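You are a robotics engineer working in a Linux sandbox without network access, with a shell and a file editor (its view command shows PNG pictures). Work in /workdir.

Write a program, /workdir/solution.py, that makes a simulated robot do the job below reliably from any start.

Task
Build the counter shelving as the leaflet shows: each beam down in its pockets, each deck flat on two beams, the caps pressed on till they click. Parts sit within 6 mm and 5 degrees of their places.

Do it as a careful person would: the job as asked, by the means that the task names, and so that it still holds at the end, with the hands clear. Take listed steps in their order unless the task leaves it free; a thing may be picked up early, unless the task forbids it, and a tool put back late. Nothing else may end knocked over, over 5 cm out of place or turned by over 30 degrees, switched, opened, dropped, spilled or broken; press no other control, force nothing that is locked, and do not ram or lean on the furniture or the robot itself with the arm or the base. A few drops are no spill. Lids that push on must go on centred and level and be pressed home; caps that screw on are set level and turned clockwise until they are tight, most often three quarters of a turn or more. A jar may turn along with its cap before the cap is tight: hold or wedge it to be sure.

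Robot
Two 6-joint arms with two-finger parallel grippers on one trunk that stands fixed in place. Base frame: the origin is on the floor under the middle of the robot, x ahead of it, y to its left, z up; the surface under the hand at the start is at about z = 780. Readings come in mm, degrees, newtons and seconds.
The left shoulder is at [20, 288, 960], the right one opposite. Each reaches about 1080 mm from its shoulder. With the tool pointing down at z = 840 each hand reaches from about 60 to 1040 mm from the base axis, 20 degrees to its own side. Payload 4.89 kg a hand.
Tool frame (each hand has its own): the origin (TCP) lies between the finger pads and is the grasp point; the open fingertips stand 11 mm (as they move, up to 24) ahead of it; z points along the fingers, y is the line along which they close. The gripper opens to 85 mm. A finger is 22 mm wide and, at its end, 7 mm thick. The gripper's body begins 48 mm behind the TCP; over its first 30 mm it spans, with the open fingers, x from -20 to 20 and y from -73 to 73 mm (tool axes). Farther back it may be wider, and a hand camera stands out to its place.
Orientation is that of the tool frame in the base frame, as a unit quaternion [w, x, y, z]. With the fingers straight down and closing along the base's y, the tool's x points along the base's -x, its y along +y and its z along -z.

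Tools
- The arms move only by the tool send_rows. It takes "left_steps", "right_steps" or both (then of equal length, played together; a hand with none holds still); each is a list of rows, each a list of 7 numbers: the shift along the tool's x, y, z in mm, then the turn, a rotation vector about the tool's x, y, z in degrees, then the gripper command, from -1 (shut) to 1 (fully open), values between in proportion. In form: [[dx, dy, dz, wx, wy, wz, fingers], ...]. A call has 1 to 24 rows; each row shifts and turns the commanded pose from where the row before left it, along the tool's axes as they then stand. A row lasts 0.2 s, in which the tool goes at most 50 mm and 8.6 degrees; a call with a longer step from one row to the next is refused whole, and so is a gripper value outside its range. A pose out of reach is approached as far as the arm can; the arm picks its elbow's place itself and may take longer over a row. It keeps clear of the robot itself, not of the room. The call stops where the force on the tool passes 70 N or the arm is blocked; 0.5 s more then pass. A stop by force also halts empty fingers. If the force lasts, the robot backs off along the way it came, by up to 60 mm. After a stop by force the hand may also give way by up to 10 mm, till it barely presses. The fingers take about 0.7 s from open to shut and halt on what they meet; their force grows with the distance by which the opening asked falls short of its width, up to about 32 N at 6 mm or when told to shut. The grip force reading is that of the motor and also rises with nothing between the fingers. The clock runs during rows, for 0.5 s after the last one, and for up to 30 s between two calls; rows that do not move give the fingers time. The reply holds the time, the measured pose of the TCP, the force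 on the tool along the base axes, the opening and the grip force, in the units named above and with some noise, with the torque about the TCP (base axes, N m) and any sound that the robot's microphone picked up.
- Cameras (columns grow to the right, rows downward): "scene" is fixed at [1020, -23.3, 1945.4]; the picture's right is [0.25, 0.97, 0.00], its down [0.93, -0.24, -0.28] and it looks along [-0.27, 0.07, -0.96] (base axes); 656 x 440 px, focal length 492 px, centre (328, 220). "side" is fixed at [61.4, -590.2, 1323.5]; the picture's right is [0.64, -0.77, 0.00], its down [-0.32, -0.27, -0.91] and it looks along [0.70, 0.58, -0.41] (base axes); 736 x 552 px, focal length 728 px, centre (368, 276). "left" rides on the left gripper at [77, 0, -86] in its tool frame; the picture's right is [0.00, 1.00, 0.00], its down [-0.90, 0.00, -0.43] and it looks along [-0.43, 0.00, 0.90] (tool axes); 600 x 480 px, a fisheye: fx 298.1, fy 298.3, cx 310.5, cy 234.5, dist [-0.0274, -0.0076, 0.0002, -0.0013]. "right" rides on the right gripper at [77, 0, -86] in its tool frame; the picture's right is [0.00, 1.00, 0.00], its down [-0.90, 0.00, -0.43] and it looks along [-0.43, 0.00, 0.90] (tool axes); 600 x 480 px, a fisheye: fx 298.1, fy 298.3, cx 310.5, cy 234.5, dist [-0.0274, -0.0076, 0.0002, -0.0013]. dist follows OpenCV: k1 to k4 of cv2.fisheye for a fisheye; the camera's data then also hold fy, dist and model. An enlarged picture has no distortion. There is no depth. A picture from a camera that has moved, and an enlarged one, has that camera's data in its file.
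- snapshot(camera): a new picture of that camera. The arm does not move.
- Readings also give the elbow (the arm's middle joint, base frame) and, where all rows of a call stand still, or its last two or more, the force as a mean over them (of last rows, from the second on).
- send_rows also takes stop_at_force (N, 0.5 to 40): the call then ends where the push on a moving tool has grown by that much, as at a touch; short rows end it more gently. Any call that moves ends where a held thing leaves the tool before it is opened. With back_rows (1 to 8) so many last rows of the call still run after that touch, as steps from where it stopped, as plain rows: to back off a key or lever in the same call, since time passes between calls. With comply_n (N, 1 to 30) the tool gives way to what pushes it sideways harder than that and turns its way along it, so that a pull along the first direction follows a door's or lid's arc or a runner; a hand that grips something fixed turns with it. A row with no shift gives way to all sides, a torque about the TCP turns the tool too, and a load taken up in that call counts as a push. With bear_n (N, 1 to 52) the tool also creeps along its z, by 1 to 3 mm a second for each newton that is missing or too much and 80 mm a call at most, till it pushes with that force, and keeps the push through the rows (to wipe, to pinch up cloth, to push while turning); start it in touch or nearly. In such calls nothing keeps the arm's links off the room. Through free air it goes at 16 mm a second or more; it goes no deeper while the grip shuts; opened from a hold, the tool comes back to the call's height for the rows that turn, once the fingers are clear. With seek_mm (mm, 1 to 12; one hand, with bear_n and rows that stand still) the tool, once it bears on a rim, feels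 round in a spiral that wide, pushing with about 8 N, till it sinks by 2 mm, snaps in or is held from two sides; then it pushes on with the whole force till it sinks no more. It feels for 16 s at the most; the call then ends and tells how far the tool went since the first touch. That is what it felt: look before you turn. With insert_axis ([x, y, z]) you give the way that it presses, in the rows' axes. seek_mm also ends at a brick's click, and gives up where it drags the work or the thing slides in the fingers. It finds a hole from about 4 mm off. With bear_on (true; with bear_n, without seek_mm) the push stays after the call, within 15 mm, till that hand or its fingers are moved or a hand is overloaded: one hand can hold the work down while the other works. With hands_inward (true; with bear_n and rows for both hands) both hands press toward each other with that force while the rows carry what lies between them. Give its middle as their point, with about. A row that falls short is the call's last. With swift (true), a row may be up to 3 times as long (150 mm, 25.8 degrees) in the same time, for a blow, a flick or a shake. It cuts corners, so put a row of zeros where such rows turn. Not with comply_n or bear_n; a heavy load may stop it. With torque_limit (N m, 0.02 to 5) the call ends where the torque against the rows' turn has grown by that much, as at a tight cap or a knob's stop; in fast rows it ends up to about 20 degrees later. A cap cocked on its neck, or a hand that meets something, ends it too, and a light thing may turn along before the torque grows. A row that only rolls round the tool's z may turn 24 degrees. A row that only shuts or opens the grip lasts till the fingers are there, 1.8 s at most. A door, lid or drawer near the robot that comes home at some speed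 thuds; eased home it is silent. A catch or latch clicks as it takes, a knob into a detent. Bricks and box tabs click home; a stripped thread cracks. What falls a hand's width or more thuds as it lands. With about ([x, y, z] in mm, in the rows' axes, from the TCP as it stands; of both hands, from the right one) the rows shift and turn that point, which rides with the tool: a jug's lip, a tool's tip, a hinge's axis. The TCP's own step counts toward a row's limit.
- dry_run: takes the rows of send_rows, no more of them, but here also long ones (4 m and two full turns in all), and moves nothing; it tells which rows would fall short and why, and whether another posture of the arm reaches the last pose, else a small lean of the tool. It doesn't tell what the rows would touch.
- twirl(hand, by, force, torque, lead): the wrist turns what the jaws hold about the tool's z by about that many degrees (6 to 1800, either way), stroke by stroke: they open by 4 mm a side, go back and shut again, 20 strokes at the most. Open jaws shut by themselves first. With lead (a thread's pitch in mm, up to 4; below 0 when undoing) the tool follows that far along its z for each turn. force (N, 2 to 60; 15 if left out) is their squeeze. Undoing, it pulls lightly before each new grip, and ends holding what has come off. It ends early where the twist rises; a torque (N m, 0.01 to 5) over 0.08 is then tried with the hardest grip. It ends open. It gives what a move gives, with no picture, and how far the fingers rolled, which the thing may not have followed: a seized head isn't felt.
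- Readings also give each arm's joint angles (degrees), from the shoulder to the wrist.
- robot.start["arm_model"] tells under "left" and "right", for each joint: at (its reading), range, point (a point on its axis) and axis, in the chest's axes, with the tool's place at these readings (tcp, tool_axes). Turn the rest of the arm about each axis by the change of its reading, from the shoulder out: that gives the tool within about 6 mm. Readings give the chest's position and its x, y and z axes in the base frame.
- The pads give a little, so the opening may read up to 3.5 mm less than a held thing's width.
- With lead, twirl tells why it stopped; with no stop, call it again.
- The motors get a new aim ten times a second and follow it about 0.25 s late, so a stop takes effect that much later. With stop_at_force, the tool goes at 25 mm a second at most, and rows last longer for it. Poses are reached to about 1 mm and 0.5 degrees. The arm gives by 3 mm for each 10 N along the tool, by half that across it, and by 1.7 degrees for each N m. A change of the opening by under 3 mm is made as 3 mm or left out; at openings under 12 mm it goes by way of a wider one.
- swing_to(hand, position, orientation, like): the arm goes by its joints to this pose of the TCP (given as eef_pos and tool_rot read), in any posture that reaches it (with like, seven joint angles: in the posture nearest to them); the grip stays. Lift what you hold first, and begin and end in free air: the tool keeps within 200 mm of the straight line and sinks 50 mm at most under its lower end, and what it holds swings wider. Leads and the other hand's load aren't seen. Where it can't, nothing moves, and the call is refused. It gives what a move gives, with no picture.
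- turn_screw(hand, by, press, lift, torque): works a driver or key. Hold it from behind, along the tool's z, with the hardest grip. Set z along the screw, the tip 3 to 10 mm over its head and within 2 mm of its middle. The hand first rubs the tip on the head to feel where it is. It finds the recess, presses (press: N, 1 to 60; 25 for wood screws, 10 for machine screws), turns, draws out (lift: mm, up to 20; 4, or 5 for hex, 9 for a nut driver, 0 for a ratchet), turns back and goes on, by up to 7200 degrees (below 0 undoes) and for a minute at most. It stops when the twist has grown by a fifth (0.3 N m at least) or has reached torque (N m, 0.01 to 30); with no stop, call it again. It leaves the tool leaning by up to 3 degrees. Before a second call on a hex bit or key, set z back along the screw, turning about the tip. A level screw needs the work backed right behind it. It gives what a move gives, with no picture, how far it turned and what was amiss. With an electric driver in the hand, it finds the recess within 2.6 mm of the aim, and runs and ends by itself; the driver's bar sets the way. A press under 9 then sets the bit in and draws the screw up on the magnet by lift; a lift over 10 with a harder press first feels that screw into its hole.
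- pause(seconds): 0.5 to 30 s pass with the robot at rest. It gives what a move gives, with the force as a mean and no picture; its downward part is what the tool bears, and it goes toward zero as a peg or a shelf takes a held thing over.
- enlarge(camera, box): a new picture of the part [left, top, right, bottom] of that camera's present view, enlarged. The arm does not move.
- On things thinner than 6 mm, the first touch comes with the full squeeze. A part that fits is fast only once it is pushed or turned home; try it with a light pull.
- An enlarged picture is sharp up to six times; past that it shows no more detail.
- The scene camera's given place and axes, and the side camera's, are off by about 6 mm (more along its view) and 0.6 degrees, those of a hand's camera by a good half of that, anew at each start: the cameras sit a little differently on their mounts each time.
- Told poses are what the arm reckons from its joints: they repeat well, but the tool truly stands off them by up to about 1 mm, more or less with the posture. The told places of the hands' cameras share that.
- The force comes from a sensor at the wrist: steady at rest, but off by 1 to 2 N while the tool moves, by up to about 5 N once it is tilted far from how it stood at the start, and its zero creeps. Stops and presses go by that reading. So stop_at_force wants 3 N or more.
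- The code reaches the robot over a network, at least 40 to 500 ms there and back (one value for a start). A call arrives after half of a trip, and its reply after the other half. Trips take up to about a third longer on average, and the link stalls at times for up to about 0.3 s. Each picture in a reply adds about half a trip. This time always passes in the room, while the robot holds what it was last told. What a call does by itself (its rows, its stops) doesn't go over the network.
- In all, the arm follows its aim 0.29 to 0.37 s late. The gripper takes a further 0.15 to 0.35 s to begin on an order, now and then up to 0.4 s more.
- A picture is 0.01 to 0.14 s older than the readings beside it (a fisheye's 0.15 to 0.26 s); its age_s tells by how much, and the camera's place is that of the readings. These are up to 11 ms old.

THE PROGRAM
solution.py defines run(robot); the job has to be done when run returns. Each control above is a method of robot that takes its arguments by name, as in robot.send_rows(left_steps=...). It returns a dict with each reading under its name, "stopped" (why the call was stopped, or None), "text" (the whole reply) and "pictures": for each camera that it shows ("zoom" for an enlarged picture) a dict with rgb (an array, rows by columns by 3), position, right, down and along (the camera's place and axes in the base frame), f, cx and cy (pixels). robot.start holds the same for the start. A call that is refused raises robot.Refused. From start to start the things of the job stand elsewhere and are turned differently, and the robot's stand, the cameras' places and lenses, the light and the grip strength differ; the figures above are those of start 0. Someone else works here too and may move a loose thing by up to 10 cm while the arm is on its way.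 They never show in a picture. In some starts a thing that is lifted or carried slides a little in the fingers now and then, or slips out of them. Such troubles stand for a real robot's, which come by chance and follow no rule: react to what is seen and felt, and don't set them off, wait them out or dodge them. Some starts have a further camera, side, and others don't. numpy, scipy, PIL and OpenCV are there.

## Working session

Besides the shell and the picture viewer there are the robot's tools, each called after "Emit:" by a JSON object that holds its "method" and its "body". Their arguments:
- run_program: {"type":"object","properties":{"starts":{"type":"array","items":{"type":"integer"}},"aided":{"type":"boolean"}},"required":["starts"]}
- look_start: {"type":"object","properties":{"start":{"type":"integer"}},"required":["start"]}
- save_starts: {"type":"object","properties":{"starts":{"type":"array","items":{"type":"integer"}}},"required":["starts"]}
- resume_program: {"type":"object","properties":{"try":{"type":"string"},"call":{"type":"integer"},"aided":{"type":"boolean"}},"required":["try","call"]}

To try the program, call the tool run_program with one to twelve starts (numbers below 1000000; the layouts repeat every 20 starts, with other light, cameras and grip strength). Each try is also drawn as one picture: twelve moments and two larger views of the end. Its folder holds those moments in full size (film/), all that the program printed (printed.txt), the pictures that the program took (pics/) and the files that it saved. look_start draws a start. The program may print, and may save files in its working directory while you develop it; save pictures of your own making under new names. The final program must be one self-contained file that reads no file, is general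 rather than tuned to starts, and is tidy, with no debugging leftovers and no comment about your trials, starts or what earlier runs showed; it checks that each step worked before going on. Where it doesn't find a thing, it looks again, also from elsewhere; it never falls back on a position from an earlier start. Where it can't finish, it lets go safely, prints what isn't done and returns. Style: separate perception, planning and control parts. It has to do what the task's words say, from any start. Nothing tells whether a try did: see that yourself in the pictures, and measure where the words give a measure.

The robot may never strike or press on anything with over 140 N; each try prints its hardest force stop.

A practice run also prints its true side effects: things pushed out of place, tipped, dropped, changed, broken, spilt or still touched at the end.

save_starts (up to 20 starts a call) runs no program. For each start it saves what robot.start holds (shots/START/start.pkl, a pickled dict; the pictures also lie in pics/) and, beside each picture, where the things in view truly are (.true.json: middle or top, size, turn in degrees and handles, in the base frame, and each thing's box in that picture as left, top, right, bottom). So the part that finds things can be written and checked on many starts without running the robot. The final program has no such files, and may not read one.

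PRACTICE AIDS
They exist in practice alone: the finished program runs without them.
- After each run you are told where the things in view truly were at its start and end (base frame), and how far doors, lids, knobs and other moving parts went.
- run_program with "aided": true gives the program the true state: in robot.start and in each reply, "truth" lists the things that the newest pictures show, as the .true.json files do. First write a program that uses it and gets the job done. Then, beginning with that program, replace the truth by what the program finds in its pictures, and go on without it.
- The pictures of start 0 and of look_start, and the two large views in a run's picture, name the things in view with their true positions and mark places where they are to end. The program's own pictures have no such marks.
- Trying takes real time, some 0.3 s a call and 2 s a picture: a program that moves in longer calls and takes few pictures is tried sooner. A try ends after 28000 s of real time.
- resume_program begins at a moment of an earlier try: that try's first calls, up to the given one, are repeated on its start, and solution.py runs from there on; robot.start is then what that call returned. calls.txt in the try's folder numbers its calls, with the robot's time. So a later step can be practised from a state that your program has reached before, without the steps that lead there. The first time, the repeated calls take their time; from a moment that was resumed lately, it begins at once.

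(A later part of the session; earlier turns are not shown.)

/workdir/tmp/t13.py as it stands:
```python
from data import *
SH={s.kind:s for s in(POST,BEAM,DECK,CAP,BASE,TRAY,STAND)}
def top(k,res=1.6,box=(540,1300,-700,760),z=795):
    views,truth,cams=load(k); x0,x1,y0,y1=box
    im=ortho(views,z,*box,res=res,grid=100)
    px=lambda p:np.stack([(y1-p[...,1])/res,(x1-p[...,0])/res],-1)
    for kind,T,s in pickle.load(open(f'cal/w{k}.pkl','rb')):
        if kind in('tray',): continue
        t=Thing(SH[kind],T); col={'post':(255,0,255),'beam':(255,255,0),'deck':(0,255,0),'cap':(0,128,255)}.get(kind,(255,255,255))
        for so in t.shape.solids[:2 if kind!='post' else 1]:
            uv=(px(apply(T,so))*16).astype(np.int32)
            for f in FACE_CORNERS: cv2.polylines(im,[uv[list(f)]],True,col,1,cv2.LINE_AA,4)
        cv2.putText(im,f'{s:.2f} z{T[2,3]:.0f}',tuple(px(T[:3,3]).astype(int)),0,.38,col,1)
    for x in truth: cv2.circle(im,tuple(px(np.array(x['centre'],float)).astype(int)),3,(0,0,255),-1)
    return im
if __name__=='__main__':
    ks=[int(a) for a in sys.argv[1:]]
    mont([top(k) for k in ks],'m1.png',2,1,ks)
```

```bash
cd /workdir; cat src/h_shifts.py
```

```text
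# ---------------------------------------------------------------- planning: drawing a part within reach

PRESS_SPOTS = {POST: [z * Z for z in both(0, 25, 50, 75, 95, 112)], BEAM: [x * X for x in both(0, 35, 70)], CAP: [0 * Z], DECK: []}
PUSH_SPOTS = {POST: [z * Z for z in both(0, 38, 75, 113)], BEAM: [x * X for x in both(0, 70)], CAP: [0 * Z],
              DECK: [(0, y, 20) for y in both(0, 24)] + [(x, y, 2) for x in both(0, 55) for y in both(28)]}
POCKET_SPOTS = [(x, 0, z + LEVEL_PITCH * k) for x in both(17) for z in (-62, -50) for k in range(3)]
END_SPOTS = [(x, 0, z) for x in both(5) for z in both(118)]
GYRATION = {POST: 110.0, BEAM: 80.0, DECK: 70.0, CAP: 12.0}
FINGERTIP_CORNERS = np.vstack([box(11, 6.6, (fingertip(0),) * 2), box(7.5, 12.5, (fingertip(0) - 6,) * 2)])
DECK_CLEATS = np.array([(*spot[:2], -3.5, 3.5) for spot in sheet((-66, 66), (-33, 33), 16.5)])
DRAG_STEP = 15.0


class Drag:
    """A way to move a part along with the hand's tip, pressed on its top or set against its side."""

    def __init__(self, arm, part, tools, end, pressed, goals):
        self.arm, self.part, self.tools, self.end, self.pressed, self.goals, self.cost = arm, part, tools, end, pressed, goals, 0.0


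def trailed(part, contact, step, count):
    """Yields the poses of a part that is drawn along by one point, step by step."""
    T, local = part.T, apply(inv(part.T), contact)
    for _ in range(count):
        point = apply(T, local)
        lever = (point - T[:3, 3]) * (1, 1, 0)
        turn = math.degrees(np.cross(lever, step)[2] / (GYRATION[part.shape] ** 2 + lever @ lever))
        T = pose(point + step, rot(Z, turn)) @ pose(-point) @ T
        yield T


def settled(part, floor):
    """A part as it lies once it has been drawn clear: a beam or post that leans on something sinks onto its side."""
    up = np.sign(part.T[2, 1]) * Z
    if part.shape is BEAM and abs(part.T[2, 2]) <= 0.9:
        along, half = np.cross(unit(part.T[:3, 0] * (1, 1, 0)), up), 4
    elif part.shape is POST and 0.25 < abs(part.T[2, 0]) < 0.9:
        along, half = unit(part.T[:3, 2] * (1, 1, 0)), 7
    else:
        return part
    return Thing(part.shape, pose((*part.at[:2], max(part.corners()[:, 2].min(), floor) + half), axes_zy(along, up)))


class DragPlanner(Planner):
    """Finds how the shut fingertips can draw a part that no grasp can lift toward a place where one can."""

    tips, presses = FINGERTIP_CORNERS, True

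    def marks(self, T):
        corners = self.part.shape.solids[0]
        return apply(T, corners[[0, 7]])[:, :2].ravel()

    def goals(self, poses):
        """The marks of poses, and a toll for lying far out."""
        return np.array([self.marks(T) for T in poses]), np.array([0.8 * max(T[0, 3] - 960, 0) for T in poses])

    def remaining(self, T, goals):
        marks, tolls = goals
        return np.sort(np.linalg.norm(marks - self.marks(T), axis=1) / math.sqrt(2) + tolls)[:4].mean()

    def blocked(self, obstacles):
        """A test of whether the part, moved to another pose, runs into the obstacles or nears the clutter or the bench's edge."""
        spheres, clutter = self.part.shape.spheres[::1 + len(self.part.shape.spheres) // 90], self.scene.clutter
        slope = np.ptp(np.sort(apply(self.part.T, self.part.shape.solids[0])[:, 2])[:4])
        if self.part.shape is DECK:
            # A deck's plate slides over the mat's edge, but its cleats don't unless they are on it already.
            spheres = np.vstack([spheres, DECK_CLEATS])
            slope *= self.scene.on_mat(apply(self.part.T, DECK_CLEATS[:, :3] * 0.85)).any()
        start = moved(self.part.T, spheres)
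        rise = (slope > 3) * min(slope, MAT_THICKNESS) * Z
        least, berth = np.minimum(obstacles.gaps(start), 0) - 3, np.minimum(clutter.gaps(start), 25) - 5
        brink = min(self.scene.inland(self.part.corners()) - 1, 30)
        return lambda T: self.scene.inland(Thing(self.part.shape, T).corners()) < brink \
            or (obstacles.gaps(moved(shifted(T, rise), spheres)) < least).any() or (clutter.gaps(moved(T, spheres)) < berth).any()

    def handy_poses(self, side):
        """The nearest poses to its left (1) or right (-1) from which the part can be lifted with ease."""
        part, blocked = settled(self.part, self.scene.level_under(self.part.at)), self.blocked(self.fixed)
        grasps = [g for g in grasps_of(part.shape) if (part.T @ g.T)[2, 2] < -0.5 and g.firm(part)]
        grasps = sorted(grasps, key=lambda g: g.cost)[:90]
        middle = part.at + max(TABLE_Z - part.corners()[:, 2].min(), 0) * Z
        poses = [pose(middle + self.scene.table.T[:3, :3] @ (shift * (1, side, 1)), rot(Z, yaw) @ part.T[:3, :3])
                 for shift in sheet((-320, 160), (0, 440), 40) for yaw in range(-120, 121, 20)]
        poses.sort(key=lambda T: self.remaining(part.T, self.goals([T])))

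        def handy(T):
            shares = np.linspace(1, 0, 2 + int(gap(part.T, T)[0] / 10), endpoint=False)
            way, leaning = (blend(part.T, T, t) for t in (0.5, 0.25, *shares)), inv(part.T) @ self.part.T
            if blocked(T) or blocked(shifted(T, 45 * Z)) or any(blocked(P) and blocked(P @ leaning) for P in way):
                return False
            if self.fixed.clearance(Thing(part.shape, T).spheres() + (0, 0, 5, 0), 3) < 2:
                return False
            there = self.supposing(T)
            easy = (pick for pick in there.reachable(grasps) if pick.cost - pick.grasp.cost < 3 and self.hand_room(shifted(pick.T, 40 * Z), pick.opening) > 9)
            return any(there.complete(pick) and len(pick.lifts) < 3 for pick in itertools.islice(easy, 3))

        return list(itertools.islice(filter(handy, poses[:1200]), 12))

    def contacts(self, fine):
        """The points of the part's surface that it may be taken by, each with the way into the surface."""
        part, found = self.part, {}
        level = [sign * unit(axis * (1, 1, 0)) for axis in part.T[:3, :3].T if abs(axis[2]) < 0.5 for sign in (1, -1)]
        down = [-Z] * self.presses
        rays = [*itertools.product(PRESS_SPOTS[part.shape], down), *itertools.product(PUSH_SPOTS[part.shape], level)]
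        if fine and part.shape is POST:
            lengthwise = [way for way in level if abs(way @ part.T[:3, 2]) > 0.7]
            rays += [*itertools.product(POCKET_SPOTS + END_SPOTS, down), *itertools.product(POCKET_SPOTS, lengthwise)]
        for spot, way in rays:
            outside = apply(part.T, spot) - 35 * way
            depth = Solids([part]).entry(outside, way[None])[0]
            if depth < 35 and self.scene.inland(outside + depth * way) > 3:
                found[tuple(np.round(np.r_[(outside + depth * way) / 8, way]))] = outside + depth * way, way
        return list(found.values())

    def attitudes(self, bearing, way, fine):
        """Ways to hold the tool for a contact that lies at this bearing from the shoulder, each with its cost."""
        choices = (range(-100, 101, 5), (13, 18, 23, 28, 35, 44, 55), both(0, 25, 50, 70, 90)) if fine else \
            (range(-90, 91, 15), (18, 27, 38, 52, 70), both(15, 45, 75))
        for swing, pitch, roll in itertools.product(*choices):
            yield 0.1 * (abs(roll) + abs(pitch - 45)), rot(Z, bearing + swing) @ rot(Y, pitch + 90) @ rot(Z, roll + 180)

    def touches(self, arm, contact, way, fine):
        """Tool poses that set the tip on a point of the surface, each with its cost and the pose just before it."""
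        outward, own, pressed, hand = contact - arm.shoulder, Solids([self.part]), way[2] < 0, self.hand(0)
        front = hand[spatial.distance.cdist(hand[:, :3], self.tips).min(1) < 62]
        for cost, R in self.attitudes(math.degrees(math.atan2(outward[1], outward[0])), way, fine):
            tips = self.tips @ R.T
            T = before = pose(contact - tips[tips[:, 2].argmin()] - 3.0 * (not pressed) * Z, R)
            if arm.kinematics.posture(T) is None or self.hand_room(shifted(T, -20 * way), 0) < -15:
                continue
            if not pressed:
                backs = np.arange(0, 50, 4.0)
                gaps = own.gaps((moved(T, front) - backs[:, None, None] * np.r_[way, 0]).reshape(-1, 4)).reshape(len(backs), -1).min(1)
                T, before = (shifted(T, -backs[np.argmax(gaps > least)] * way) for least in (-1.0, 4.0))
            q = arm.kinematics.posture(before)
            room = -1 if q is None or q[2] < 10 else self.hand_room(before, 0)
            if room > 2 and own.clearance(moved(before, hand), 5) > (-1.5 if pressed else 3.5) and self.space(arm, 0).arm_room(q) > 4:
                yield cost + 2 * room_cost(room) + comfort_cost(q, arm.kinematics) + self.scene.failure_cost(before), arm, before, T

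    def ploughing(self):
        """What it costs to move the part from one pose to the next, for shoving other parts, above all away from the arms."""
        others = Solids([other for other in self.scene.loose if other is not self.part])
        spheres = self.part.shape.spheres[::1 + len(self.part.shape.spheres) // 90]
        least = np.minimum(others.gaps(moved(self.part.T, spheres)), 4) - 2
        outward = unit(min(((self.part.at - arm.shoulder) * (1, 1, 0) for arm in self.arms), key=np.linalg.norm))

        def toll(before, after):
            shoving = spheres[others.gaps(moved(after, spheres)) < least, :3]
            return 6 + 4 * max(((apply(after, shoving) - apply(before, shoving)) @ outward).max(), 0) if len(shoving) else 0
        return toll

    def snagging(self):
        """How much nearer than is safe the part comes, in another pose, to the gussets: the light stand goes along with what catches on them."""
        gussets, spheres, rise = self.scene.gussets(), self.part.shape.spheres, max(TABLE_Z - self.part.corners()[:, 2].min(), 0) * Z
        least = np.minimum(gussets.gaps(moved(shifted(self.part.T, rise), spheres)), 7) - 1
        return lambda T: max((least - gussets.gaps(moved(shifted(T, rise), spheres))).max(), 0)

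    def strokes(self, contact, way, goals):
        """Straight draws of one point that bring the part nearer to the goals: the cost, step, count and end pose."""
        blocked, ploughing, snagging = self.blocked(self.fixed), self.ploughing(), self.snagging()
        start = self.remaining(self.part.T, goals)
        for bearing in range(0, 360, 15):
            step, toll, best, before = DRAG_STEP * rot(Z, bearing) @ self.scene.table.T[:3, 0], 0.0, 5.0, self.part.T
            lever = (contact - self.part.at) @ unit(step)
            # What is moved from behind may swerve, so that isn't done along the bench's edge.
            if lever < -5 and step[0] < DRAG_STEP / 2 and self.scene.inland(self.part.corners()) < 30:
                continue
            for count, T in enumerate(trailed(self.part, contact, step, 14), 1):
                gain = start - self.remaining(T, goals)
                glancing = not way[2] and angle_between(T[:3, :3] @ self.part.T[:3, :3].T @ way, step) > 33
                if gain < best - 25 or glancing or blocked(T):
                    break
                toll, before = toll + ploughing(before, T) + 2 * snagging(T) ** 2 + 0.01 * max(-lever, 0), T
                if gain - toll > best:
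                    best = gain - toll
                    yield 0.7 * start - best * (0.75 if way[2] else 1) + self.scene.jam_cost(self.part.at, step), step, count, T

    def unwedging(self):
        """For a post that is pinched between the tray's holders: the pick that pulls it free lengthwise, with its cost."""
        part, fittings = self.part, Solids([Thing(FITTINGS, self.scene.tray.T)])

        def room(shift):
            return fittings.clearance(moved(shifted(part.T, shift), part.shape.spheres))

        if part.shape is not POST or abs(part.T[2, 2]) > 0.3 or not -4 < max(room(d * part.T[:3, 0] + 3 * Z) for d in range(-4, 5)) < 0.3:
            return None
        pulls = (sign * far * unit(part.T[:3, 2] * (1, 1, 0)) for far in range(6, 60, 2) for sign in (1, -1))
        pull = next((pull for pull in pulls if room(pull) > 4), None)
        for pick in self.picks(grasps_of(POST)) if pull is not None else ():
            self.complete(pick)
            if pick.back is not None and self.passable(self.space(pick.arm, pick.opening), [pick.T, shifted(pick.T, pull)], pick.opening, 1):
                pick.pull, pick.lifts = pull, []
                return pick.cost + 45, pick
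        return None

    def new_goals(self):
        stand, sides = self.scene.stand, (1, -1)
        if self.scene.gussets().clearance(self.part.spheres()) < 15 and stand.T[2, 2] < 0.5:
            # No hand can follow a part through the toppled stand, so it has to come out at the nearer end.
            sides = [math.copysign(1, apply(inv(stand.T), self.part.at)[1])]
        return [self.goals(poses) for poses in map(self.handy_poses, sides) if poses]

    def sidestep(self):
        """For a part that is caught under a gusset of the toppled stand: the draw to where the gusset is higher, or None."""
        caught = self.scene.gussets().clearance(self.part.spheres()) < 6
        plan = caught and self.drag_toward([self.goals([shifted(self.part.T, 40 * self.scene.stand.T[:3, 2] * (1, 1, 0))])], True)
        if plan:
            plan[1].goals = None
        return plan

    def drag(self, fine=False, mover=None):
        """The draw that gains most, with its cost, or None. It keeps to the goals of the last one while that gains."""
        mover, earlier = mover or self, self.scene.drag_goals.get(self.part)
        return earlier and mover.drag_toward([earlier], fine) or mover.drag_toward(self.new_goals, fine)

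    def drag_toward(self, choices, fine):
        options = []
        for contact, way in self.contacts(fine) if choices else ():
            strokes = [(cost, goals, *rest) for goals in choices for cost, *rest in self.strokes(contact, way, goals)]
            touches = sorted((touch for arm in self.arms if strokes for touch in self.touches(arm, contact, way, fine)), key=lambda touch: touch[0])
            options += [(0.6 * awkward + cost, way[2] < 0, *touch, *stroke)
                        for cost, *stroke in strokes for awkward, *touch in touches[:4] + touches[4::1 + len(touches) // 8]]
        for cost, pressed, arm, before, T, goals, step, count, end in sorted(options, key=lambda option: option[0]):
            # At the limit of reach, what is pushed farther off can't be fetched back.
            if fine and not pressed and step @ (T[:3, 3] - arm.shoulder) > 0 and self.remaining(end, goals) > 60:
                continue
            tools = [before] + [shifted(T, k * step) for k in range(1, count + 1)]
            q = arm.kinematics.posture(tools[-1])
            if q is not None and q[2] > 10 and self.hand_room(tools[-1], 0) > 2 \
                    and self.passable(self.space(arm, 0), [shifted(before, 12 * Z), before, tools[-1], shifted(tools[-1], 12 * Z)], 0, 2):
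                return cost, Drag(arm, self.part, tools, end, pressed, goals)
        return None


class HookPlanner(DragPlanner):
    """Finds how the far end of a held beam can draw a part that lies beyond the fingertips."""

    presses = False

    def __init__(self, scene, part, arm, held):
        super().__init__(scene, part, [arm])
        end = math.copysign(1, held[:3, 0] @ held[:3, 3])
        self.length, self.tips = end * held[:3, 0], apply(held, block((98.5 * end,) * 2, (-1.5, 1.5), (-11, 8)))
        self.spheres = np.vstack([hand_spheres(8), moved(held, BEAM.spheres)])

    def hand(self, opening):
        return self.spheres

    def attitudes(self, bearing, way, fine):
        """A beam that slopes too little rides over the part, and one pushed edgewise swings in the fingers."""
        for swing, pitch, roll in itertools.product(range(-105, 106, 15), (22, 36, 50, 70), range(0, 360, 30)):
            R = rot(Z, bearing + swing) @ rot(Y, pitch + 90) @ rot(Z, roll) @ axes_zy(self.length, Y).T
            along = R @ self.length
            if angle_between(along, -way) > 35:
                yield 25 * abs(unit(np.cross(along, way)) @ R[:, 1]) + 15 * max(-along @ way, 0), R


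HOOK_GRASPS = [grasp for end in (1, -1) for grasp in pinches(Y, 8, [-Z], [72 * end * X], [8], [end * tilt for tilt in (15, 38, 58)])]


# ---------------------------------------------------------------- planning: the next move

def next_move(scene, arms, parts):
    """What is best done next with one of these parts: a pick to build it in or to lay it elsewhere, or a drag; or None."""
    planners = [DragPlanner(scene, part, arms) for part in parts]

    def direct(planner):
        # Beams that lie on their side suit only some of the slots, so they are used when they can be.
        plan = planner.direct(grasps_of(planner.part.shape))
        return plan and (plan[0] - 43 * on_its_side(planner.part), plan[1])

    def removal(planner):
        shape = planner.part.shape
        plan = planner.removal(grasps_of(shape)) or planner.removal(skew_grasps_of(shape))
        return plan and (plan[0] + 45, plan[1])

    def drag(planner):
        plan = planner.drag()
        return plan and (90 + 0.01 * plan[0] + 16 * scene.unmoved.count(planner.part), plan[1])

    pulls = {planner: planner.unwedging() for planner in planners}
    planners = [planner for planner in planners if not pulls[planner]]
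    cost, move = min(filter(None, pulls.values()), key=lambda plan: plan[0], default=(np.inf, None))
    for kind, least in ((direct, 0), (removal, 50), (drag, 95)):
        if cost > least:
            cost, move = min([(cost, move), *filter(None, map(kind, planners))], key=lambda plan: plan[0])
    if move:
        move.cost = cost
    return move


def hook_pick(scene, arms, part):
    """The best pick of a beam by its end with which the part can then be drawn nearer, or None."""
    planner, drags, best = DragPlanner(scene, part, arms), {}, (np.inf, None)
    for fetcher in (Planner(scene, beam, arms) for beam in scene.loose if beam.shape is BEAM):
        for pick in fetcher.picks(HOOK_GRASPS):
            hold = pick.arm, *np.round(pick.grasp.held[:3, 3])
            if hold not in drags:
                drags[hold] = planner.drag(True, HookPlanner(scene, part, pick.arm, pick.grasp.held))
            if drags[hold] and drags[hold][0] + pick.cost < best[0] and fetcher.complete(pick):
                best = drags[hold][0] + pick.cost, pick
    return best[1]


def in_the_way(scene, parts):
    """The other loose parts that lie close to these."""
    wanted = Solids(parts)
    return [other for other in scene.loose if other not in parts and wanted.clearance(other.spheres()) < 25]


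def stand_push(scene, arms):
    """The push on one of its ends that takes the stand back to its place, if it has been carried off; else None."""
    stand = scene.stand
    off = (stand.at - scene.stand_place) @ stand.T[:3, 1] if scene.stand_place is not None else 0.0
    if abs(off) < 20:
        return None
    planner, way = DragPlanner(scene, stand, arms), -math.copysign(1, off) * unit(stand.T[:3, 1] * (1, 1, 0))
    spots = [R @ (x, math.copysign(STAND_HALF_WIDTH, off), 1) for R in (np.eye(3), STAND_FOLD) for x in (50, 90, 130)]
    touches = [touch for spot in apply(stand.T, spots) for arm in arms for touch in planner.touches(arm, spot, way, False)]
    for _, arm, before, T in sorted(touches, key=lambda touch: touch[0]):
        tools = [before, shifted(T, abs(off) * way)]
        if planner.passable(planner.space(arm, 0), [shifted(before, -25 * way), *tools], 0, 5):
            return Drag(arm, stand, tools, shifted(stand.T, abs(off) * way), False, None)
    return None


def fingertip_press(scene, arms, point):
    """The arm and the tool pose that best set the shut fingertips on a point from above, or None."""
    options = []
    for arm, yaw in itertools.product(arms, range(0, 360, 30)):
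        T = pose(point + fingertip(0) * Z, rot(Z, yaw) @ rot(Y, 180))
        q, above = arm.kinematics.posture(T), arm.kinematics.posture(shifted(T, 9 * Z))
        if q is not None and above is not None and Space(arm.kinematics, scene.solids(), arm.parked_other, 0).room(above) > 5:
            options.append((comfort_cost(q, arm.kinematics) + 0.01 * sweep(arm.resting, q) + scene.failure_cost(T), arm, T))
    return min(options, key=lambda option: option[0])[1:] if options else None


def tray_hold(scene, arm, point, way):
    """The tool pose with which a hand best holds the tray down against a pull on a point, or None."""
    spots = [spot for spot in apply(scene.tray.T, sheet((-40, 260), (-420, 420), 20)) if scene.level_under(spot) == TABLE_Z + MAT_THICKNESS]
    spots.sort(key=lambda spot: np.linalg.norm(np.cross(spot - point, unit(way))) + 0.1 * math.dist(spot, point))
    return next((press[1] for press in (fingertip_press(scene, [arm], spot) for spot in spots) if press), None)
```

```bash
cd /workdir; cat src/h_plans.py
```

```text
# ---------------------------------------------------------------- planning: the scene and the places of the parts

TABLE = Shape("table", [block((BENCH_EDGE, 900), (-1300, 1300), (-400, -MAT_THICKNESS))])
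TRUNK = Shape("trunk", [block((-200, 150), (-600, 600), (0, 830))])
ACROSS = rot(Z, 90)
LONGEST_LEVER = 70.0
COUNTS = {POST: 4, BEAM: 6, DECK: 3, CAP: 4}


def on_its_side(part):
    return part.shape is BEAM and abs(part.T[2, 2]) < 0.7


class Scene:
    """What is known of the bench: the fixtures, the loose parts and the parts already built in."""

    def __init__(self, tray, stand, base):
        self.tray, self.stand, self.base = tray, stand, base
        self.table = Thing(TABLE, pose((*tray.at[:2], TABLE_Z + MAT_THICKNESS), tray.T[:3, :3]))
        self.loose, self.built, self.clutter = [], {}, None
        self.failures, self.jams, self.unmoved, self.unclicked, self.drag_goals = [], [], [], [], {}
        self.stand_place, self.possible_stands = stand and stand.at, []

    def things(self, *without):
        every = [self.tray, self.stand, self.base, *self.loose, *self.built.values()]
        return [thing for thing in every if thing and not any(thing is other for other in without)]

    def solids(self, *without):
        return Solids([self.table, Thing(TRUNK, np.eye(4)), *self.things(*without), *self.possible_stands], self.clutter)

    def gussets(self):
        return Solids([Thing(GUSSETS, self.stand.T)] if self.stand else [])

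    def open_slots(self, *shapes):
        """The empty slots of the leaflet's first unfinished step, or of the first that takes one of these shapes."""
        steps = ([slot for slot in step if slot not in self.built and slot.shape in (shapes or COUNTS)] for step in leaflet())
        return next(filter(None, steps), [])

    def sits_in(self, part, slot):
        return part.shape is slot.shape and math.dist(part.at, self.seat(slot)[:3, 3]) < 25

    def spare_front_beam(self):
        """A beam that lies on its side only goes in at the front. If no other is left for the rear, the front one is given up for it."""
        slot, *others = self.open_slots()
        beams = [part for part in self.loose if part.shape is BEAM]
        if slot.shape is BEAM and slot.i > 0 and not others and beams and all(map(on_its_side, beams)):
            self.loose.append(self.built.pop(Slot(BEAM, -1, 0, slot.level)))
            return self.loose[-1:]
        return []

    def failure_cost(self, T):
        """Grows with each time that the hand has failed near this pose."""
        return sum(25 for distance, angle in (gap(T, F) for F in self.failures) if distance < 18 and angle < 22)

    def jam_cost(self, place, way):
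        """Grows with each time that a part near this place wouldn't be pushed this way."""
        return sum(30 for jam, pushed in self.jams if math.dist(jam, place) < 20 and angle_between(pushed, way) < 25)

    def inland(self, points):
        """How far the foremost of some points lies behind the bench's front edge."""
        return apply(inv(self.table.T), points)[..., 0].min() - BENCH_EDGE

    def on_mat(self, points):
        return Solids.distances(Thing(MATS, self.tray.T).planes(), points * (1, 1, 0) + (TABLE_Z + 4) * Z).min(1) <= 0

    def level_under(self, points):
        """Height of the mat or the table under points, or None if they aren't all well within one of them."""
        around = padded(points, 6)
        on_mat = self.on_mat(around)
        if self.inland(around) < 20 or on_mat.any() != on_mat.all():
            return None
        return TABLE_Z + MAT_THICKNESS * on_mat.all()

    def floats(self, part, *without):
        """Whether nothing that is known would bear a part in this pose."""
        return self.solids(*without).clearance(part.spheres() - (0, 0, 4, 0), 1) > -0.5

    def shelving(self):
        return [self.base, *self.built.values()]

    def move_tray(self, T):
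        change = T @ inv(self.tray.T)
        for thing in [self.tray, *(part for part in self.loose if self.level_under(part.at) != TABLE_Z)]:
            thing.T = change @ thing.T

    def move_shelving(self, T):
        change = T @ inv(self.base.T)
        for thing in self.shelving():
            thing.T = change @ thing.T

    def posts_of(self, slot):
        """The standing posts that carry what goes into a slot, by their own slots."""
        return {other: post for other, post in self.built.items() if other.shape is POST and slot.shape is not POST
                and slot.i in (0, other.i) and slot.j in (0, other.j)}

    def seat(self, slot):
        """The pose of a slot, with the lean that its posts have."""
        local, posts = slot.local, self.posts_of(slot)
        if posts:
            up = (slot.local[2, 3] - POST_LENGTH / 2) * Z
            leans = np.array([apply(inv(self.base.T) @ post.T, up) - apply(other.local, up) for other, post in posts.items()])
            skew = 0.0 if slot.j else -np.mean(leans[:, 0] * [other.j for other in posts]) / SOCKET_Y
            local = pose(local[:3, 3] + leans.mean(0), rot(Z, math.degrees(skew)) @ local[:3, :3])
        return self.base.T @ local


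class Slot:
    """The place of one part in the shelving. i tells front (-1) or rear (1), j right (-1) or left (1)."""

    def __init__(self, shape, i=0, j=0, level=0):
        self.shape, self.i, self.j, self.level = shape, i, j, level
        floor = POCKET_FLOOR + level * LEVEL_PITCH
        height = {POST: POST_LENGTH / 2, BEAM: floor + BEAM_HEIGHT / 2, DECK: floor + BEAM_HEIGHT,
                  CAP: POST_LENGTH + CAP_ROOF - CAP_HEIGHT / 2}[shape]
        self.local = pose((i * SOCKET_X, j * SOCKET_Y, height), ACROSS)

    def __eq__(self, other):
        return str(self) == str(other)

    def __hash__(self):
        return hash(str(self))

    def __str__(self):
        words = [("front", "", "rear")[self.i + 1], ("right", "", "left")[self.j + 1], self.shape.kind]
        return " ".join(word for word in words if word) + (f" of level {self.level + 1}" if self.shape in (BEAM, DECK) else "")

    def routes(self):
        """Ways in, as shifts from the seat in the base plate's axes: from free air, over a hover, to the seat."""
        top = POST_LENGTH + 35 - self.local[2, 3]
        if self.shape is POST:
            return [[75 * Z, 41 * Z, 0 * Z]]
        if self.shape is DECK:
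            return [[top * Z, 16 * Z, 0 * Z]]
        if self.shape is CAP:
            return [[65 * Z, 24 * Z, 0 * Z]]
        inward, over = -self.i * X, 26 * Z
        return [[36 * inward + max(top, 50) * Z, 36 * inward + over, 15 * inward + over, over, 0 * Z],
                [-70 * inward + over, -15 * inward + over, over, 0 * Z]]


def leaflet():
    """The steps in the leaflet's order; the slots of one step may be filled in any order."""
    corners = [(1, 1), (1, -1), (-1, 1), (-1, -1)]
    steps = [[Slot(POST, i, j) for i, j in corners]]
    for level in range(3):
        steps += [[Slot(BEAM, i, 0, level) for i in (1, -1)], [Slot(DECK, 0, 0, level)]]
    return steps + [[Slot(CAP, i, j) for i, j in corners]]


# ---------------------------------------------------------------- planning: grasps

class Grasp:
    """A tool pose in a part's frame. A skew grasp turns the part as the fingers shut, to end as held."""

    def __init__(self, T, width, cost, spot, held=None, opening=None):
        self.T, self.width, self.cost, self.spot = T, width, cost, spot
        self.held = inv(T) if held is None else held
        self.opening = opening or width + 16

    def firm(self, part):
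        """Whether the fingers can hold the part against its weight without letting it swing."""
        return part.shape is not POST or np.linalg.norm(part.T[:2, :3] @ self.spot) < LONGEST_LEVER

    def skewed(self, axis, degrees):
        about = pose(self.spot) @ pose(rotation=rot(axis, degrees)) @ pose(-self.spot)
        opening = self.opening + 24 * math.tan(math.radians(abs(degrees)))
        return Grasp(about @ self.T, self.width, self.cost + 10 + abs(degrees), self.spot, self.held, opening)


def held_grasp(arm):
    """The grasp that a hand has on its load, as last seen."""
    return Grasp(inv(arm.load.T), round(arm.width + 1), 0.0, None)


def pinches(closing, width, approaches, spots, bites, tilts, cost=0.0):
    """Grasps whose pads reach a bite (mm) beyond a spot, for each tilt in the plane of the pads."""
    for approach, spot, bite, tilt, roll in itertools.product(approaches, spots, bites, tilts, (1, -1)):
        z = rot(closing, tilt) @ approach
        tip = spot + (bite - 11 * abs(math.sin(math.radians(tilt)))) * approach
        yield Grasp(pose(tip - fingertip(width) * z, axes_zy(z, roll * closing)), width,
                    cost + 0.6 * (max(bites) - bite) + 0.15 * min(np.linalg.norm(spot), 80) + 0.03 * abs(tilt), spot)


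def both(*values):
    return sorted({sign * value for value in values for sign in (1, -1)})


@functools.lru_cache(None)
def grasps_of(shape):
    if shape is POST:
        spots, tilts = [z * Z for z in (-116, -100, -84, -28, -19, -10, 47, 56, 65, 117)], both(0, 15, 30, 42, 54)
        grasps = [*pinches(X, 20, (Y, -Y), spots, (5, 10), tilts),
                  *pinches(Y, 14, (X, -X), spots + [z * Z for z in (-55, 0, 20, 95)], (3, 9), tilts),
                  *pinches(Y, 14, [-Z], [125 * Z], [30], both(0, 15, 30, 45))]
    elif shape is BEAM:
        spots = [x * X for x in both(0, 12, 24, 45, 70)]
        grasps = [*pinches(Y, 8, [-Z], spots, (1, 7), both(0, 12, 24, 40)),
                  *pinches(Y, 8, [Z], spots, (1, 7), both(0, 24)),
                  *pinches(Z, 22, (Y, -Y), spots, (2.5, 7), both(0, 12, 24), 10)]
    elif shape is DECK:
        grasps = [*pinches(X, 5, [-Z], [y * Y + 17 * Z for y in both(0, 12, 24)], [9], both(0, 10, 20, 32, 45, 56))]
    else:
        tilts = both(0, 15, 30, 45)
        grasps = [*pinches(Y, 20, (Z, -Z), [0 * Z], [5], tilts), *pinches(Y, 20, (X, -X), [0 * Z], (3, 9), tilts),
                  *pinches(X, 26, (Z, -Z), [0 * Z], [5], tilts, 2), *pinches(X, 26, (Y, -Y), [0 * Z], [6], tilts, 2),
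                  *pinches(Z, 18, (X, -X, Y, -Y), [0 * Z], [6], tilts, 8)]
    own = Solids([Thing(shape, np.eye(4))])
    return [g for g in grasps if own.clearance(moved(g.T, hand_spheres(g.width + 4))) > 1.2]


@functools.lru_cache(None)
def skew_grasps_of(shape):
    skews = []
    if shape is POST:
        skews = [g.skewed(axis, degrees) for g in grasps_of(shape) for degrees in both(15) if abs(g.spot[2]) < LONGEST_LEVER
                 for axis in (Z, np.cross(Z, g.T[:3, 1]))]
    elif shape is BEAM:
        skews = [g.skewed(X, degrees) for g in grasps_of(shape) for degrees in both(18, 34) if abs(g.spot[0]) < 50]
    elif shape is DECK:
        skews = [g.skewed(Z, degrees) for g in grasps_of(shape) for degrees in both(14, 28, 42) if g.T[2, 2] > -0.9]
    own = Solids([Thing(shape, np.eye(4))])
    return [g for g in skews if own.clearance(moved(g.T, hand_spheres(round(g.opening)))) > 2.5]


SIGHTS = {POST: [(0, 0, -132)], BEAM: [(s * 98, 0, -14) for s in (-1, 1)],
          DECK: [(s * 84, t * 40, -8) for s in (-1, 1) for t in (-1, 1)], CAP: [(0, 0, -22)]}


@functools.lru_cache(None)
def sight_cost(shape, grasp):
    """Nothing if the hand's camera sees where the held part meets its seat."""
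    points = apply(grasp.held, SIGHTS[shape])
    local = apply(inv(CAMERA_MOUNT), points)
    off = np.degrees(np.arctan2(np.linalg.norm(local[:, :2] * (0.8, 1), axis=1), local[:, 2]))
    off[Solids([Thing(hand_shape(grasp.width), np.eye(4))]).hide(CAMERA_MOUNT[:3, 3], points)] = 90
    return float(np.clip(2 * (off.min() - 36), 0, 20))


class Pick:
    """A way to take a part: the arm, the grasp, the fingers' opening, and the tool's ways to it and out with it.

    A part that is wedged isn't lifted, but only pulled free."""

    def __init__(self, arm, part, grasp, opening, cost):
        self.arm, self.part, self.grasp, self.opening, self.cost = arm, part, grasp, opening, cost
        self.back = self.lifts = self.pull = None

    @property
    def T(self):
        return self.part.T @ self.grasp.T


class Placing:
    """A way to put a held part down: the part's poses along the route, and the slot if it has one."""

    def __init__(self, poses, cost, slot=None):
        self.poses, self.cost, self.slot = poses, cost, slot


def comfort_cost(q, kinematics):
    """Grows as a posture nears a joint's end, the stretched elbow or the wrist's dead point."""
    margin = np.minimum(q - kinematics.LOW, kinematics.HIGH - q)
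    margin[4] = min(margin[4], q[4] - 14)
    return float(np.maximum(12 - margin, 0).sum())


def room_cost(room):
    return 1.5 * max(7 - room, 0) + 4 * max(2.5 - room, 0) if room > 0.5 else math.inf


# The ways in which a part may be laid down, and its height then. A beam that is held upside down is let fall on its side.
RESTING = {POST: [(rot(X, s * 90), 7.0) for s in (1, -1)] + [(rot(Y, s * 90), 22.0) for s in (1, -1)],
           BEAM: [(np.eye(3), 11.0)] + [(rot(X, s * roll), height) for roll, height in ((90, 4.0), (148, 11.5)) for s in (1, -1)],
           DECK: [(np.eye(3), DECK_CLEAT)],
           CAP: [(np.eye(3), 9.0)] + [(rot(axis, s * 90), height) for axis, height in ((X, 10.0), (Y, 13.0)) for s in (1, -1)]}


class Planner:
    """Chooses grasps and routes for one part among the other things of the scene."""

    def __init__(self, scene, part, arms):
        self.scene, self.part, self.arms = scene, part, arms
        self.slots = [slot for slot in scene.open_slots(part.shape) if not any(scene.sits_in(other, slot) for other in scene.loose if other is not part)]
        self.solids, self.fixed = scene.solids(part), scene.solids(part, *scene.loose)
        self.near = Solids([t for t in scene.things(part) if t is not scene.tray] + [Thing(FITTINGS, scene.tray.T)], scene.clutter)
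        self.floor = Solids([scene.table, Thing(MATS, scene.tray.T)])
        self.insertions = {}

    def supposing(self, T):
        """The same planner, were the part to lie at another pose."""
        other = copy.copy(self)
        other.part = Thing(self.part.shape, T)
        return other

    def space(self, arm, opening, load=None):
        return Space(arm.kinematics, self.solids, arm.parked_other, opening, load)

    def hand(self, opening):
        return hand_spheres(round(opening))

    def hand_room(self, T, opening):
        """The hand's clearance, where a finger's width over the table is as good as plenty."""
        hand = moved(T, self.hand(opening))
        low = self.floor.clearance(hand, 10)
        return min(self.near.clearance(hand, 10), 10 if low > 1 else low - 1)

    def reachable(self, grasps):
        """Yields a pick for each grasp that an arm can reach and shut."""
        for grasp in grasps:
            T = self.part.T @ grasp.T
            if T[2, 2] > 0.1 or T[2, 3] - 100 * T[2, 2] < TABLE_Z + 40 or not grasp.firm(self.part):
                continue
            postures = [(arm, arm.kinematics.posture(T)) for arm in self.arms]
            postures = [(arm, q) for arm, q in postures if q is not None]
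            shut = self.hand_room(T, grasp.width) if postures else -1
            if shut > 0.5:
                cost, opening = min((room_cost(min(shut, self.hand_room(T, grasp.opening - less))) + 1.5 * less, grasp.opening - less)
                                    for less in (0, 8))
                cost += grasp.cost + 8 * max(0.6 + T[2, 2], 0) + self.scene.failure_cost(T)
                yield from (Pick(arm, self.part, grasp, opening, cost + comfort_cost(q, arm.kinematics)) for arm, q in postures if cost < 1e3)

    def picks(self, grasps):
        return sorted(self.reachable(grasps), key=lambda pick: pick.cost)

    def complete(self, pick):
        """Finds the way to the grasp and the way out with the part. Tells whether there are such."""
        if pick.lifts is None:
            space, T = self.space(pick.arm, pick.opening), pick.T
            within = np.eye(3) - np.outer(T[:3, 1], T[:3, 1])
            ways = [unit(within @ side - T[:3, 2]) for side in (0 * Z, Z, 0.6 * T[:3, 0], -0.6 * T[:3, 0])]
            backs = (far * way for far in (70, 35) for way in ways)
            pick.back = next((back for back in backs if self.passable(space, [T, shifted(T, back)], pick.opening, 0.5)), None)
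            pick.lifts = [] if pick.back is None else self.way_out(pick, self.solids)
            if pick.back is not None and not pick.lifts:
                pick.lifts, pick.cost = self.way_out(pick, self.fixed), pick.cost + 40
        return bool(pick.lifts)

    def passable(self, space, poses, opening, need):
        """Whether the arm can follow straight lines through tool poses with that much room for the hand."""
        for A, B in zip(poses, poses[1:]):
            postures = space.line(A, B, 12.0)
            if postures is None or min(space.arm_room(q) for q in postures[::3] + postures[-1:]) < 3:
                return False
            if any(self.hand_room(blend(A, B, t), opening) < need for t in np.linspace(0, 1, len(postures))):
                return False
        return True

    def way_out(self, pick, obstacles):
        """Tool poses that bring the part from where it lies, past the obstacles, into free air."""
        T, grasp = pick.T, pick.grasp
        load = Thing(self.part.shape, grasp.held)
        space, body = self.space(pick.arm, grasp.width, load), moved(T, load.spheres())
        need, clutter = min(obstacles.gaps(body).min(), 0) - 1.0, self.scene.clutter
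        berth = np.minimum(clutter.gaps(self.part.spheres()), 12) - 4
        if need < -9:
            return []

        @functools.lru_cache(None)
        def clear(a, b, wary):
            shifts = np.linspace((*a, 0), (*b, 0), 2 + int(math.dist(a, b) / 8))[:0:-1]
            return all((not wary or (clutter.gaps(body + shift) > berth).all()) and obstacles.gaps(body + shift, 5).min() > need for shift in shifts)

        home = unit((pick.arm.shoulder - T[:3, 3]) * (1, 1, 0))
        along = (T @ grasp.held)[:3, :3] @ LENGTHS.get(self.part.shape, X)
        along = along * np.sign(along @ (T[:3, 3] - (T @ grasp.held)[:3, 3] - 100 * T[:3, 2]))
        routes = [[60 * Z], [15 * Z, 60 * Z + 25 * home], [10 * Z, 50 * Z + 60 * home]]
        if self.part.shape is not POST and self.scene.inland(self.part.at) < 60:
            # What lies near the bench's edge is taken last and lifted away from it, lest it fall off.
            routes, pick.cost = [[12 * Z, 60 * Z + 70 * X], *routes], pick.cost + 8
        for slot in (slot for slot in self.slots if self.scene.sits_in(self.part, slot)):
            routes = [[self.scene.base.T[:3, :3] @ shift for shift in route[-2::-1]] for route in slot.routes()] + routes
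        for far in (30, 70, 120, 180, 250):
            for way in (along, home, -Y, Y, unit(home - Y), unit(home + Y)):
                routes += [[up * Z, up * Z + far * way, 60 * Z + far * way + 20 * home] for up in (4, 18, 45)]
        # The clutter's bounds reach well above it, so as a last resort the part goes straight up through them.
        for route, wary in [*((route, True) for route in routes), ([70 * Z], False), ([110 * Z], False)]:
            poses, corners = [shifted(T, shift) for shift in route], [(0, 0, 0), *map(tuple, route)]
            if all(clear(a, b, wary) for a, b in zip(corners, corners[1:])) and space.load_room(poses[-1], 10) > 8 \
                    and self.passable(space, [T, *poses], grasp.width, 0.3):
                pick.cost += 0.04 * np.linalg.norm(route[-1]) + 20 * (not wary)
                return poses
        return []

    def placing(self, arm, grasp, poses, cost, slot=None, leeway=0.0):
        """The placing through these poses of the part, if hand and arm have room for it, less a leeway; else None."""
        tools, opening = [P @ inv(grasp.held) for P in poses], grasp.width + 12
        space = self.space(arm, opening)
        q = space.posture(tools[-1])
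        room = -1 if q is None else self.hand_room(tools[-1], opening) + leeway
        if room < 1 or not self.passable(space, tools, grasp.width, (2.0 if slot else 0.5) - leeway):
            return None
        if not self.passable(space, [tools[-1], tools[-1] @ pose(-30 * Z)], opening, 1 - leeway):
            return None
        return Placing(poses, cost + room_cost(room) + comfort_cost(q, arm.kinematics) + self.scene.failure_cost(tools[-1]), slot)

    def insertion(self, arm, grasp):
        """The best way to build the part in with this grasp, or None."""
        if (arm, grasp) not in self.insertions:
            found = []
            for rank, slot in enumerate(self.slots):
                seat = self.scene.seat(slot)
                for symmetry, route in itertools.product(slot.shape.symmetries, slot.routes()):
                    poses = [shifted(seat, self.scene.base.T[:3, :3] @ shift) @ symmetry for shift in route]
                    found.append(self.placing(arm, grasp, poses, (20 if slot.shape is BEAM else 7) * rank + sight_cost(slot.shape, grasp), slot))
            self.insertions[arm, grasp] = min(filter(None, found), key=lambda placing: placing.cost, default=None)
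        return self.insertions[arm, grasp]

    def direct(self, grasps, limit=np.inf):
        """The best pick whose grasp also builds the part in, with the cost of both, or None."""
        best = None
        for pick in self.picks(grasps):
            if pick.cost + sight_cost(self.part.shape, pick.grasp) < limit:
                placing = self.insertion(pick.arm, pick.grasp)
                if placing and pick.cost + placing.cost < limit and self.complete(pick) and pick.cost + placing.cost < limit:
                    best, limit = pick, pick.cost + placing.cost
        return best and (limit, best)

    def free_places(self):
        """The poses in which the part can rest elsewhere: first those with much room around, the nearest first."""
        shape, shelving, found = self.part.shape, Solids(self.scene.shelving()), []
        middle = self.scene.tray.at[1]
        for spot in sheet((560, 940), (middle - 700, middle + 700), 45):
            if self.near.clearance(np.array([[*spot[:2], TABLE_Z + 16, 6.0]])) < 8:
                continue
            for (R, height), yaw in itertools.product(RESTING[shape], range(0, 360, 30)):
                T = pose(spot + height * Z, rot(Z, yaw) @ R)
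                level = self.scene.level_under(apply(T, shape.solids[0]))
                if level:
                    body = moved(shifted(T, level * Z), shape.spheres[::3])
                    room = min(self.near.clearance(body, 26), shelving.clearance(body, 78) / 3)
                    if room > 9:
                        found.append((np.linalg.norm((spot - self.part.at)[:2]) - 25 * room + 15 * height, shifted(T, level * Z)))
        return [T for _, T in sorted(found, key=lambda place: place[0])]

    def put_downs(self, arm, grasp, drop=0.0):
        """Yields ways to lay the part down with this grasp."""
        placings = (self.placing(arm, grasp, [shifted(T, 45 * Z), shifted(T, drop * Z)], 0.0) for T in self.free_places)
        return (placing for placing in placings if placing and placing.cost < 15)

    def staging(self, arm, grasp):
        """The put-down after which the part is best taken again to be built in, or None."""
        best, lowest = None, np.inf
        for count, placing in enumerate(itertools.islice(self.put_downs(arm, grasp), 0, 200, 5)):
            plan = self.supposing(placing.poses[-1]).direct(grasps_of(self.part.shape), min(lowest, 70))
            cost = plan[0] if plan else 100 - 20 * placing.poses[-1][2, 2]
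            if cost < lowest:
                best, lowest = placing, cost
            if lowest < 25 + 2 * count:
                break
        return best or next(self.put_downs(arm, grasp, 6.0), None)

    def removal(self, grasps):
        """The best pick after which the part can be laid down elsewhere, with its cost, or None."""
        picks = (pick for pick in self.picks(grasps)[:50] if any(self.put_downs(pick.arm, pick.grasp)) and self.complete(pick))
        return min(((pick.cost, pick) for pick in itertools.islice(picks, 5)), key=lambda option: option[0], default=None)
```

```bash
cd /workdir; cat tmp/replay.py; echo ----; cat tmp/plan0.py; echo; cat runs/061_start305/printed.txt | tail -30; ls runs/061_start305
```

```text
from plan0 import *
import lib
def state(run,call):
    cs=sorted(int(f.split('_c')[-1][:-4]) for f in glob.glob(f'/workdir/runs/{run}/state_c*.pkl'))
    c=max(x for x in cs if x<=call)
    f=f'/workdir/runs/{run}/state_c{c}.pkl'
    sc=restore(None,f)
    d='/workdir/shots/'+run.split('start')[1]+'/pics/000_'; d=d if os.path.exists(d+'left.json') else f'/workdir/runs/{run}/pics/000_'
    if not os.path.exists(d+'left.json'): d=sorted(glob.glob('/workdir/runs/*_'+run.split('_')[1]+'/pics/000_left.json'))[-1][:-9]
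    cams={n:Camera(pic(d+n+'.png')) for n in('right','left')}
    for n,(c,t) in pickle.load(open(f,'rb'))['cams'].items():
        if n in cams: cams[n].correction,cams[n].table_tone=c,t
    return sc,cams
def views_of(run,cams,ns):
    fs=sorted(glob.glob(f'/workdir/runs/{run}/pics/*_zoom.png'),key=lambda f:int(os.path.basename(f).split('_')[0]))
    out=[]
    for n in ns:
        name,opening,Ts,ws,*more=pickle.load(open(f'/workdir/runs/{run}/v{n:03d}.pkl','rb'))
        v=View(pic(fs[n-1]),cams[name],[Thing(hand_shape(max(round(w),0)),T) for T,w in zip(Ts,ws)],opening); v.more=more[0] if more else None
        out.append(v)
    return out
def scene_at(run,call,view):
    sc=state(run,call)[0]; d=view.more
    th=[t and Thing(SHAPES[t[0]],t[1]) for t in d['things']]
    s=Scene(*th[:3]); s.loose=th[3:]; s.clutter=sc.clutter
    s.built={Slot(SHAPES[k],i,j,l):Thing(SHAPES[k],T) for (k,i,j,l),T in d['built']}
    return s,[Thing(SHAPES[k],T) for k,T in d['held']]
----
from data import *
from t13 import SH
START=pickle.load(open('/workdir/shots/0/start.pkl','rb'))
class A:
    def __init__(s,side):
        s.side=side; s.kinematics=Kinematics(side,START); s.shoulder=s.kinematics.base*s.kinematics.flip
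    def parked(s):
        T=pose((400,-450*s.kinematics.flip[1],1150),np.diag([-1.,1,-1])); q=next(q for q in s.kinematics.inverse(T) if q[4]>14)
        limbs,wrist=link_spheres(s.kinematics.chain(q)[1])
        return np.vstack([limbs+LIMB_BERTH,wrist,moved(T,hand_spheres(85))[::4]])
ARMS=[A('right'),A('left')]
ARMS[0].parked_other,ARMS[1].parked_other=ARMS[1].parked(),ARMS[0].parked()
def scene_of(k):
    f=f'cal/c{k}.pkl'
    W=[Thing(SH[a],T,s) for a,T,s in pickle.load(open(f'cal/w{k}.pkl','rb'))]
    W=[t for t in W if t.at[0]>560]
    if not os.path.exists(f):
        views,truth,cams=load(k); learn_table_tone(views); pickle.dump((Clutter(views,W,W[1]),truth),open(f,'wb'))
    sc=Scene(W[1],W[0],W[2]); sc.loose=W[3:]; sc.clutter,truth=pickle.load(open(f,'rb'))
    for x in truth:
        if 'ving post' in x['name'] and min(np.linalg.norm(t.at-x['centre']) for t in sc.loose)>20:
            sc.loose.append(Thing(POST,pose(x['centre'],rot(Z,x['yaw']+90)@LYING_POST)))
    sc.clutter.taken=sc.clutter.distance<0; sc.clutter.leave_out(sc.things())
    return sc
def say(t):
    R=t.T[:3,:3]; return f'{t.at.round().astype(int)} az{math.degrees(math.atan2(R[1,2],R[0,2])):.0f} el{math.degrees(math.asin(R[2,2])):.0f} roll{math.degrees(math.asin(min(1,abs(R[2,0])))):.0f}'
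def job(k):
    sc=scene_of(k); msg=f'== {k} stand pitch {turn_of(sc.stand.T[:3,:3])[1]:.0f} y{sc.stand.at[1]:.0f}\n'; slots=leaflet()[0]
    while slots:
        opts=[]; t0=time.time()
        for p in [t for t in sc.loose if t.shape is POST]:
            pl=Planner(sc,p); d=pl.direct(pl.picks(ARMS,grasps_of(POST)),slots)
            if d: opts.append(d)
        if not opts: break
        pick,pc=min(opts,key=lambda d:d[0].cost+d[1].cost); g=pick.grasp
        msg+=f'  {say(pick.part)} {pick.arm.side} w{g.width} z{g.spot[2]:.0f} tilt{math.degrees(math.asin(-g.T[2,2])):.0f} -> {pc.slot} cost {pick.cost:.0f}+{pc.cost:.0f} lifts{len(pick.lifts)} {time.time()-t0:.0f}s\n'
        sc.loose.remove(pick.part); slots.remove(pc.slot); sc.built[pc.slot]=Thing(POST,pc.poses[-1])
    for p in [t for t in sc.loose if t.shape is POST]:
        t0=time.time(); pl=Planner(sc,p); a=pl.picks(ARMS,grasps_of(POST)); b=pl.picks(ARMS,skew_grasps_of(POST))
        msg+=f'  LEFT {say(p)} picks {len(a)} ok {sum(pl.complete(x) for x in a[:8])} skew {len(b)} ok {sum(pl.complete(x) for x in b[:8])} {time.time()-t0:.0f}s\n'
    return msg
if __name__=='__main__':
    from multiprocessing import Pool
    cv2.setNumThreads(1); t0=time.time(); print([len(grasps_of(s)) for s in(POST,BEAM,DECK,CAP)],len(skew_grasps_of(POST)),time.time()-t0)
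    for m in Pool(2).imap(job,[int(a) for a in sys.argv[1:]] or [k for k in KS if k!=14]): print(m,end='',flush=True)

Not done: front right post, rear beam of level 1, front beam of level 1, deck of level 1, rear beam of level 2, front beam of level 2, deck of level 2, rear beam of level 3, front beam of level 3, deck of level 3, rear left cap, rear right cap, front left cap, front right cap
calls.txt
film
film.png
pics
printed.txt
solution.py
```

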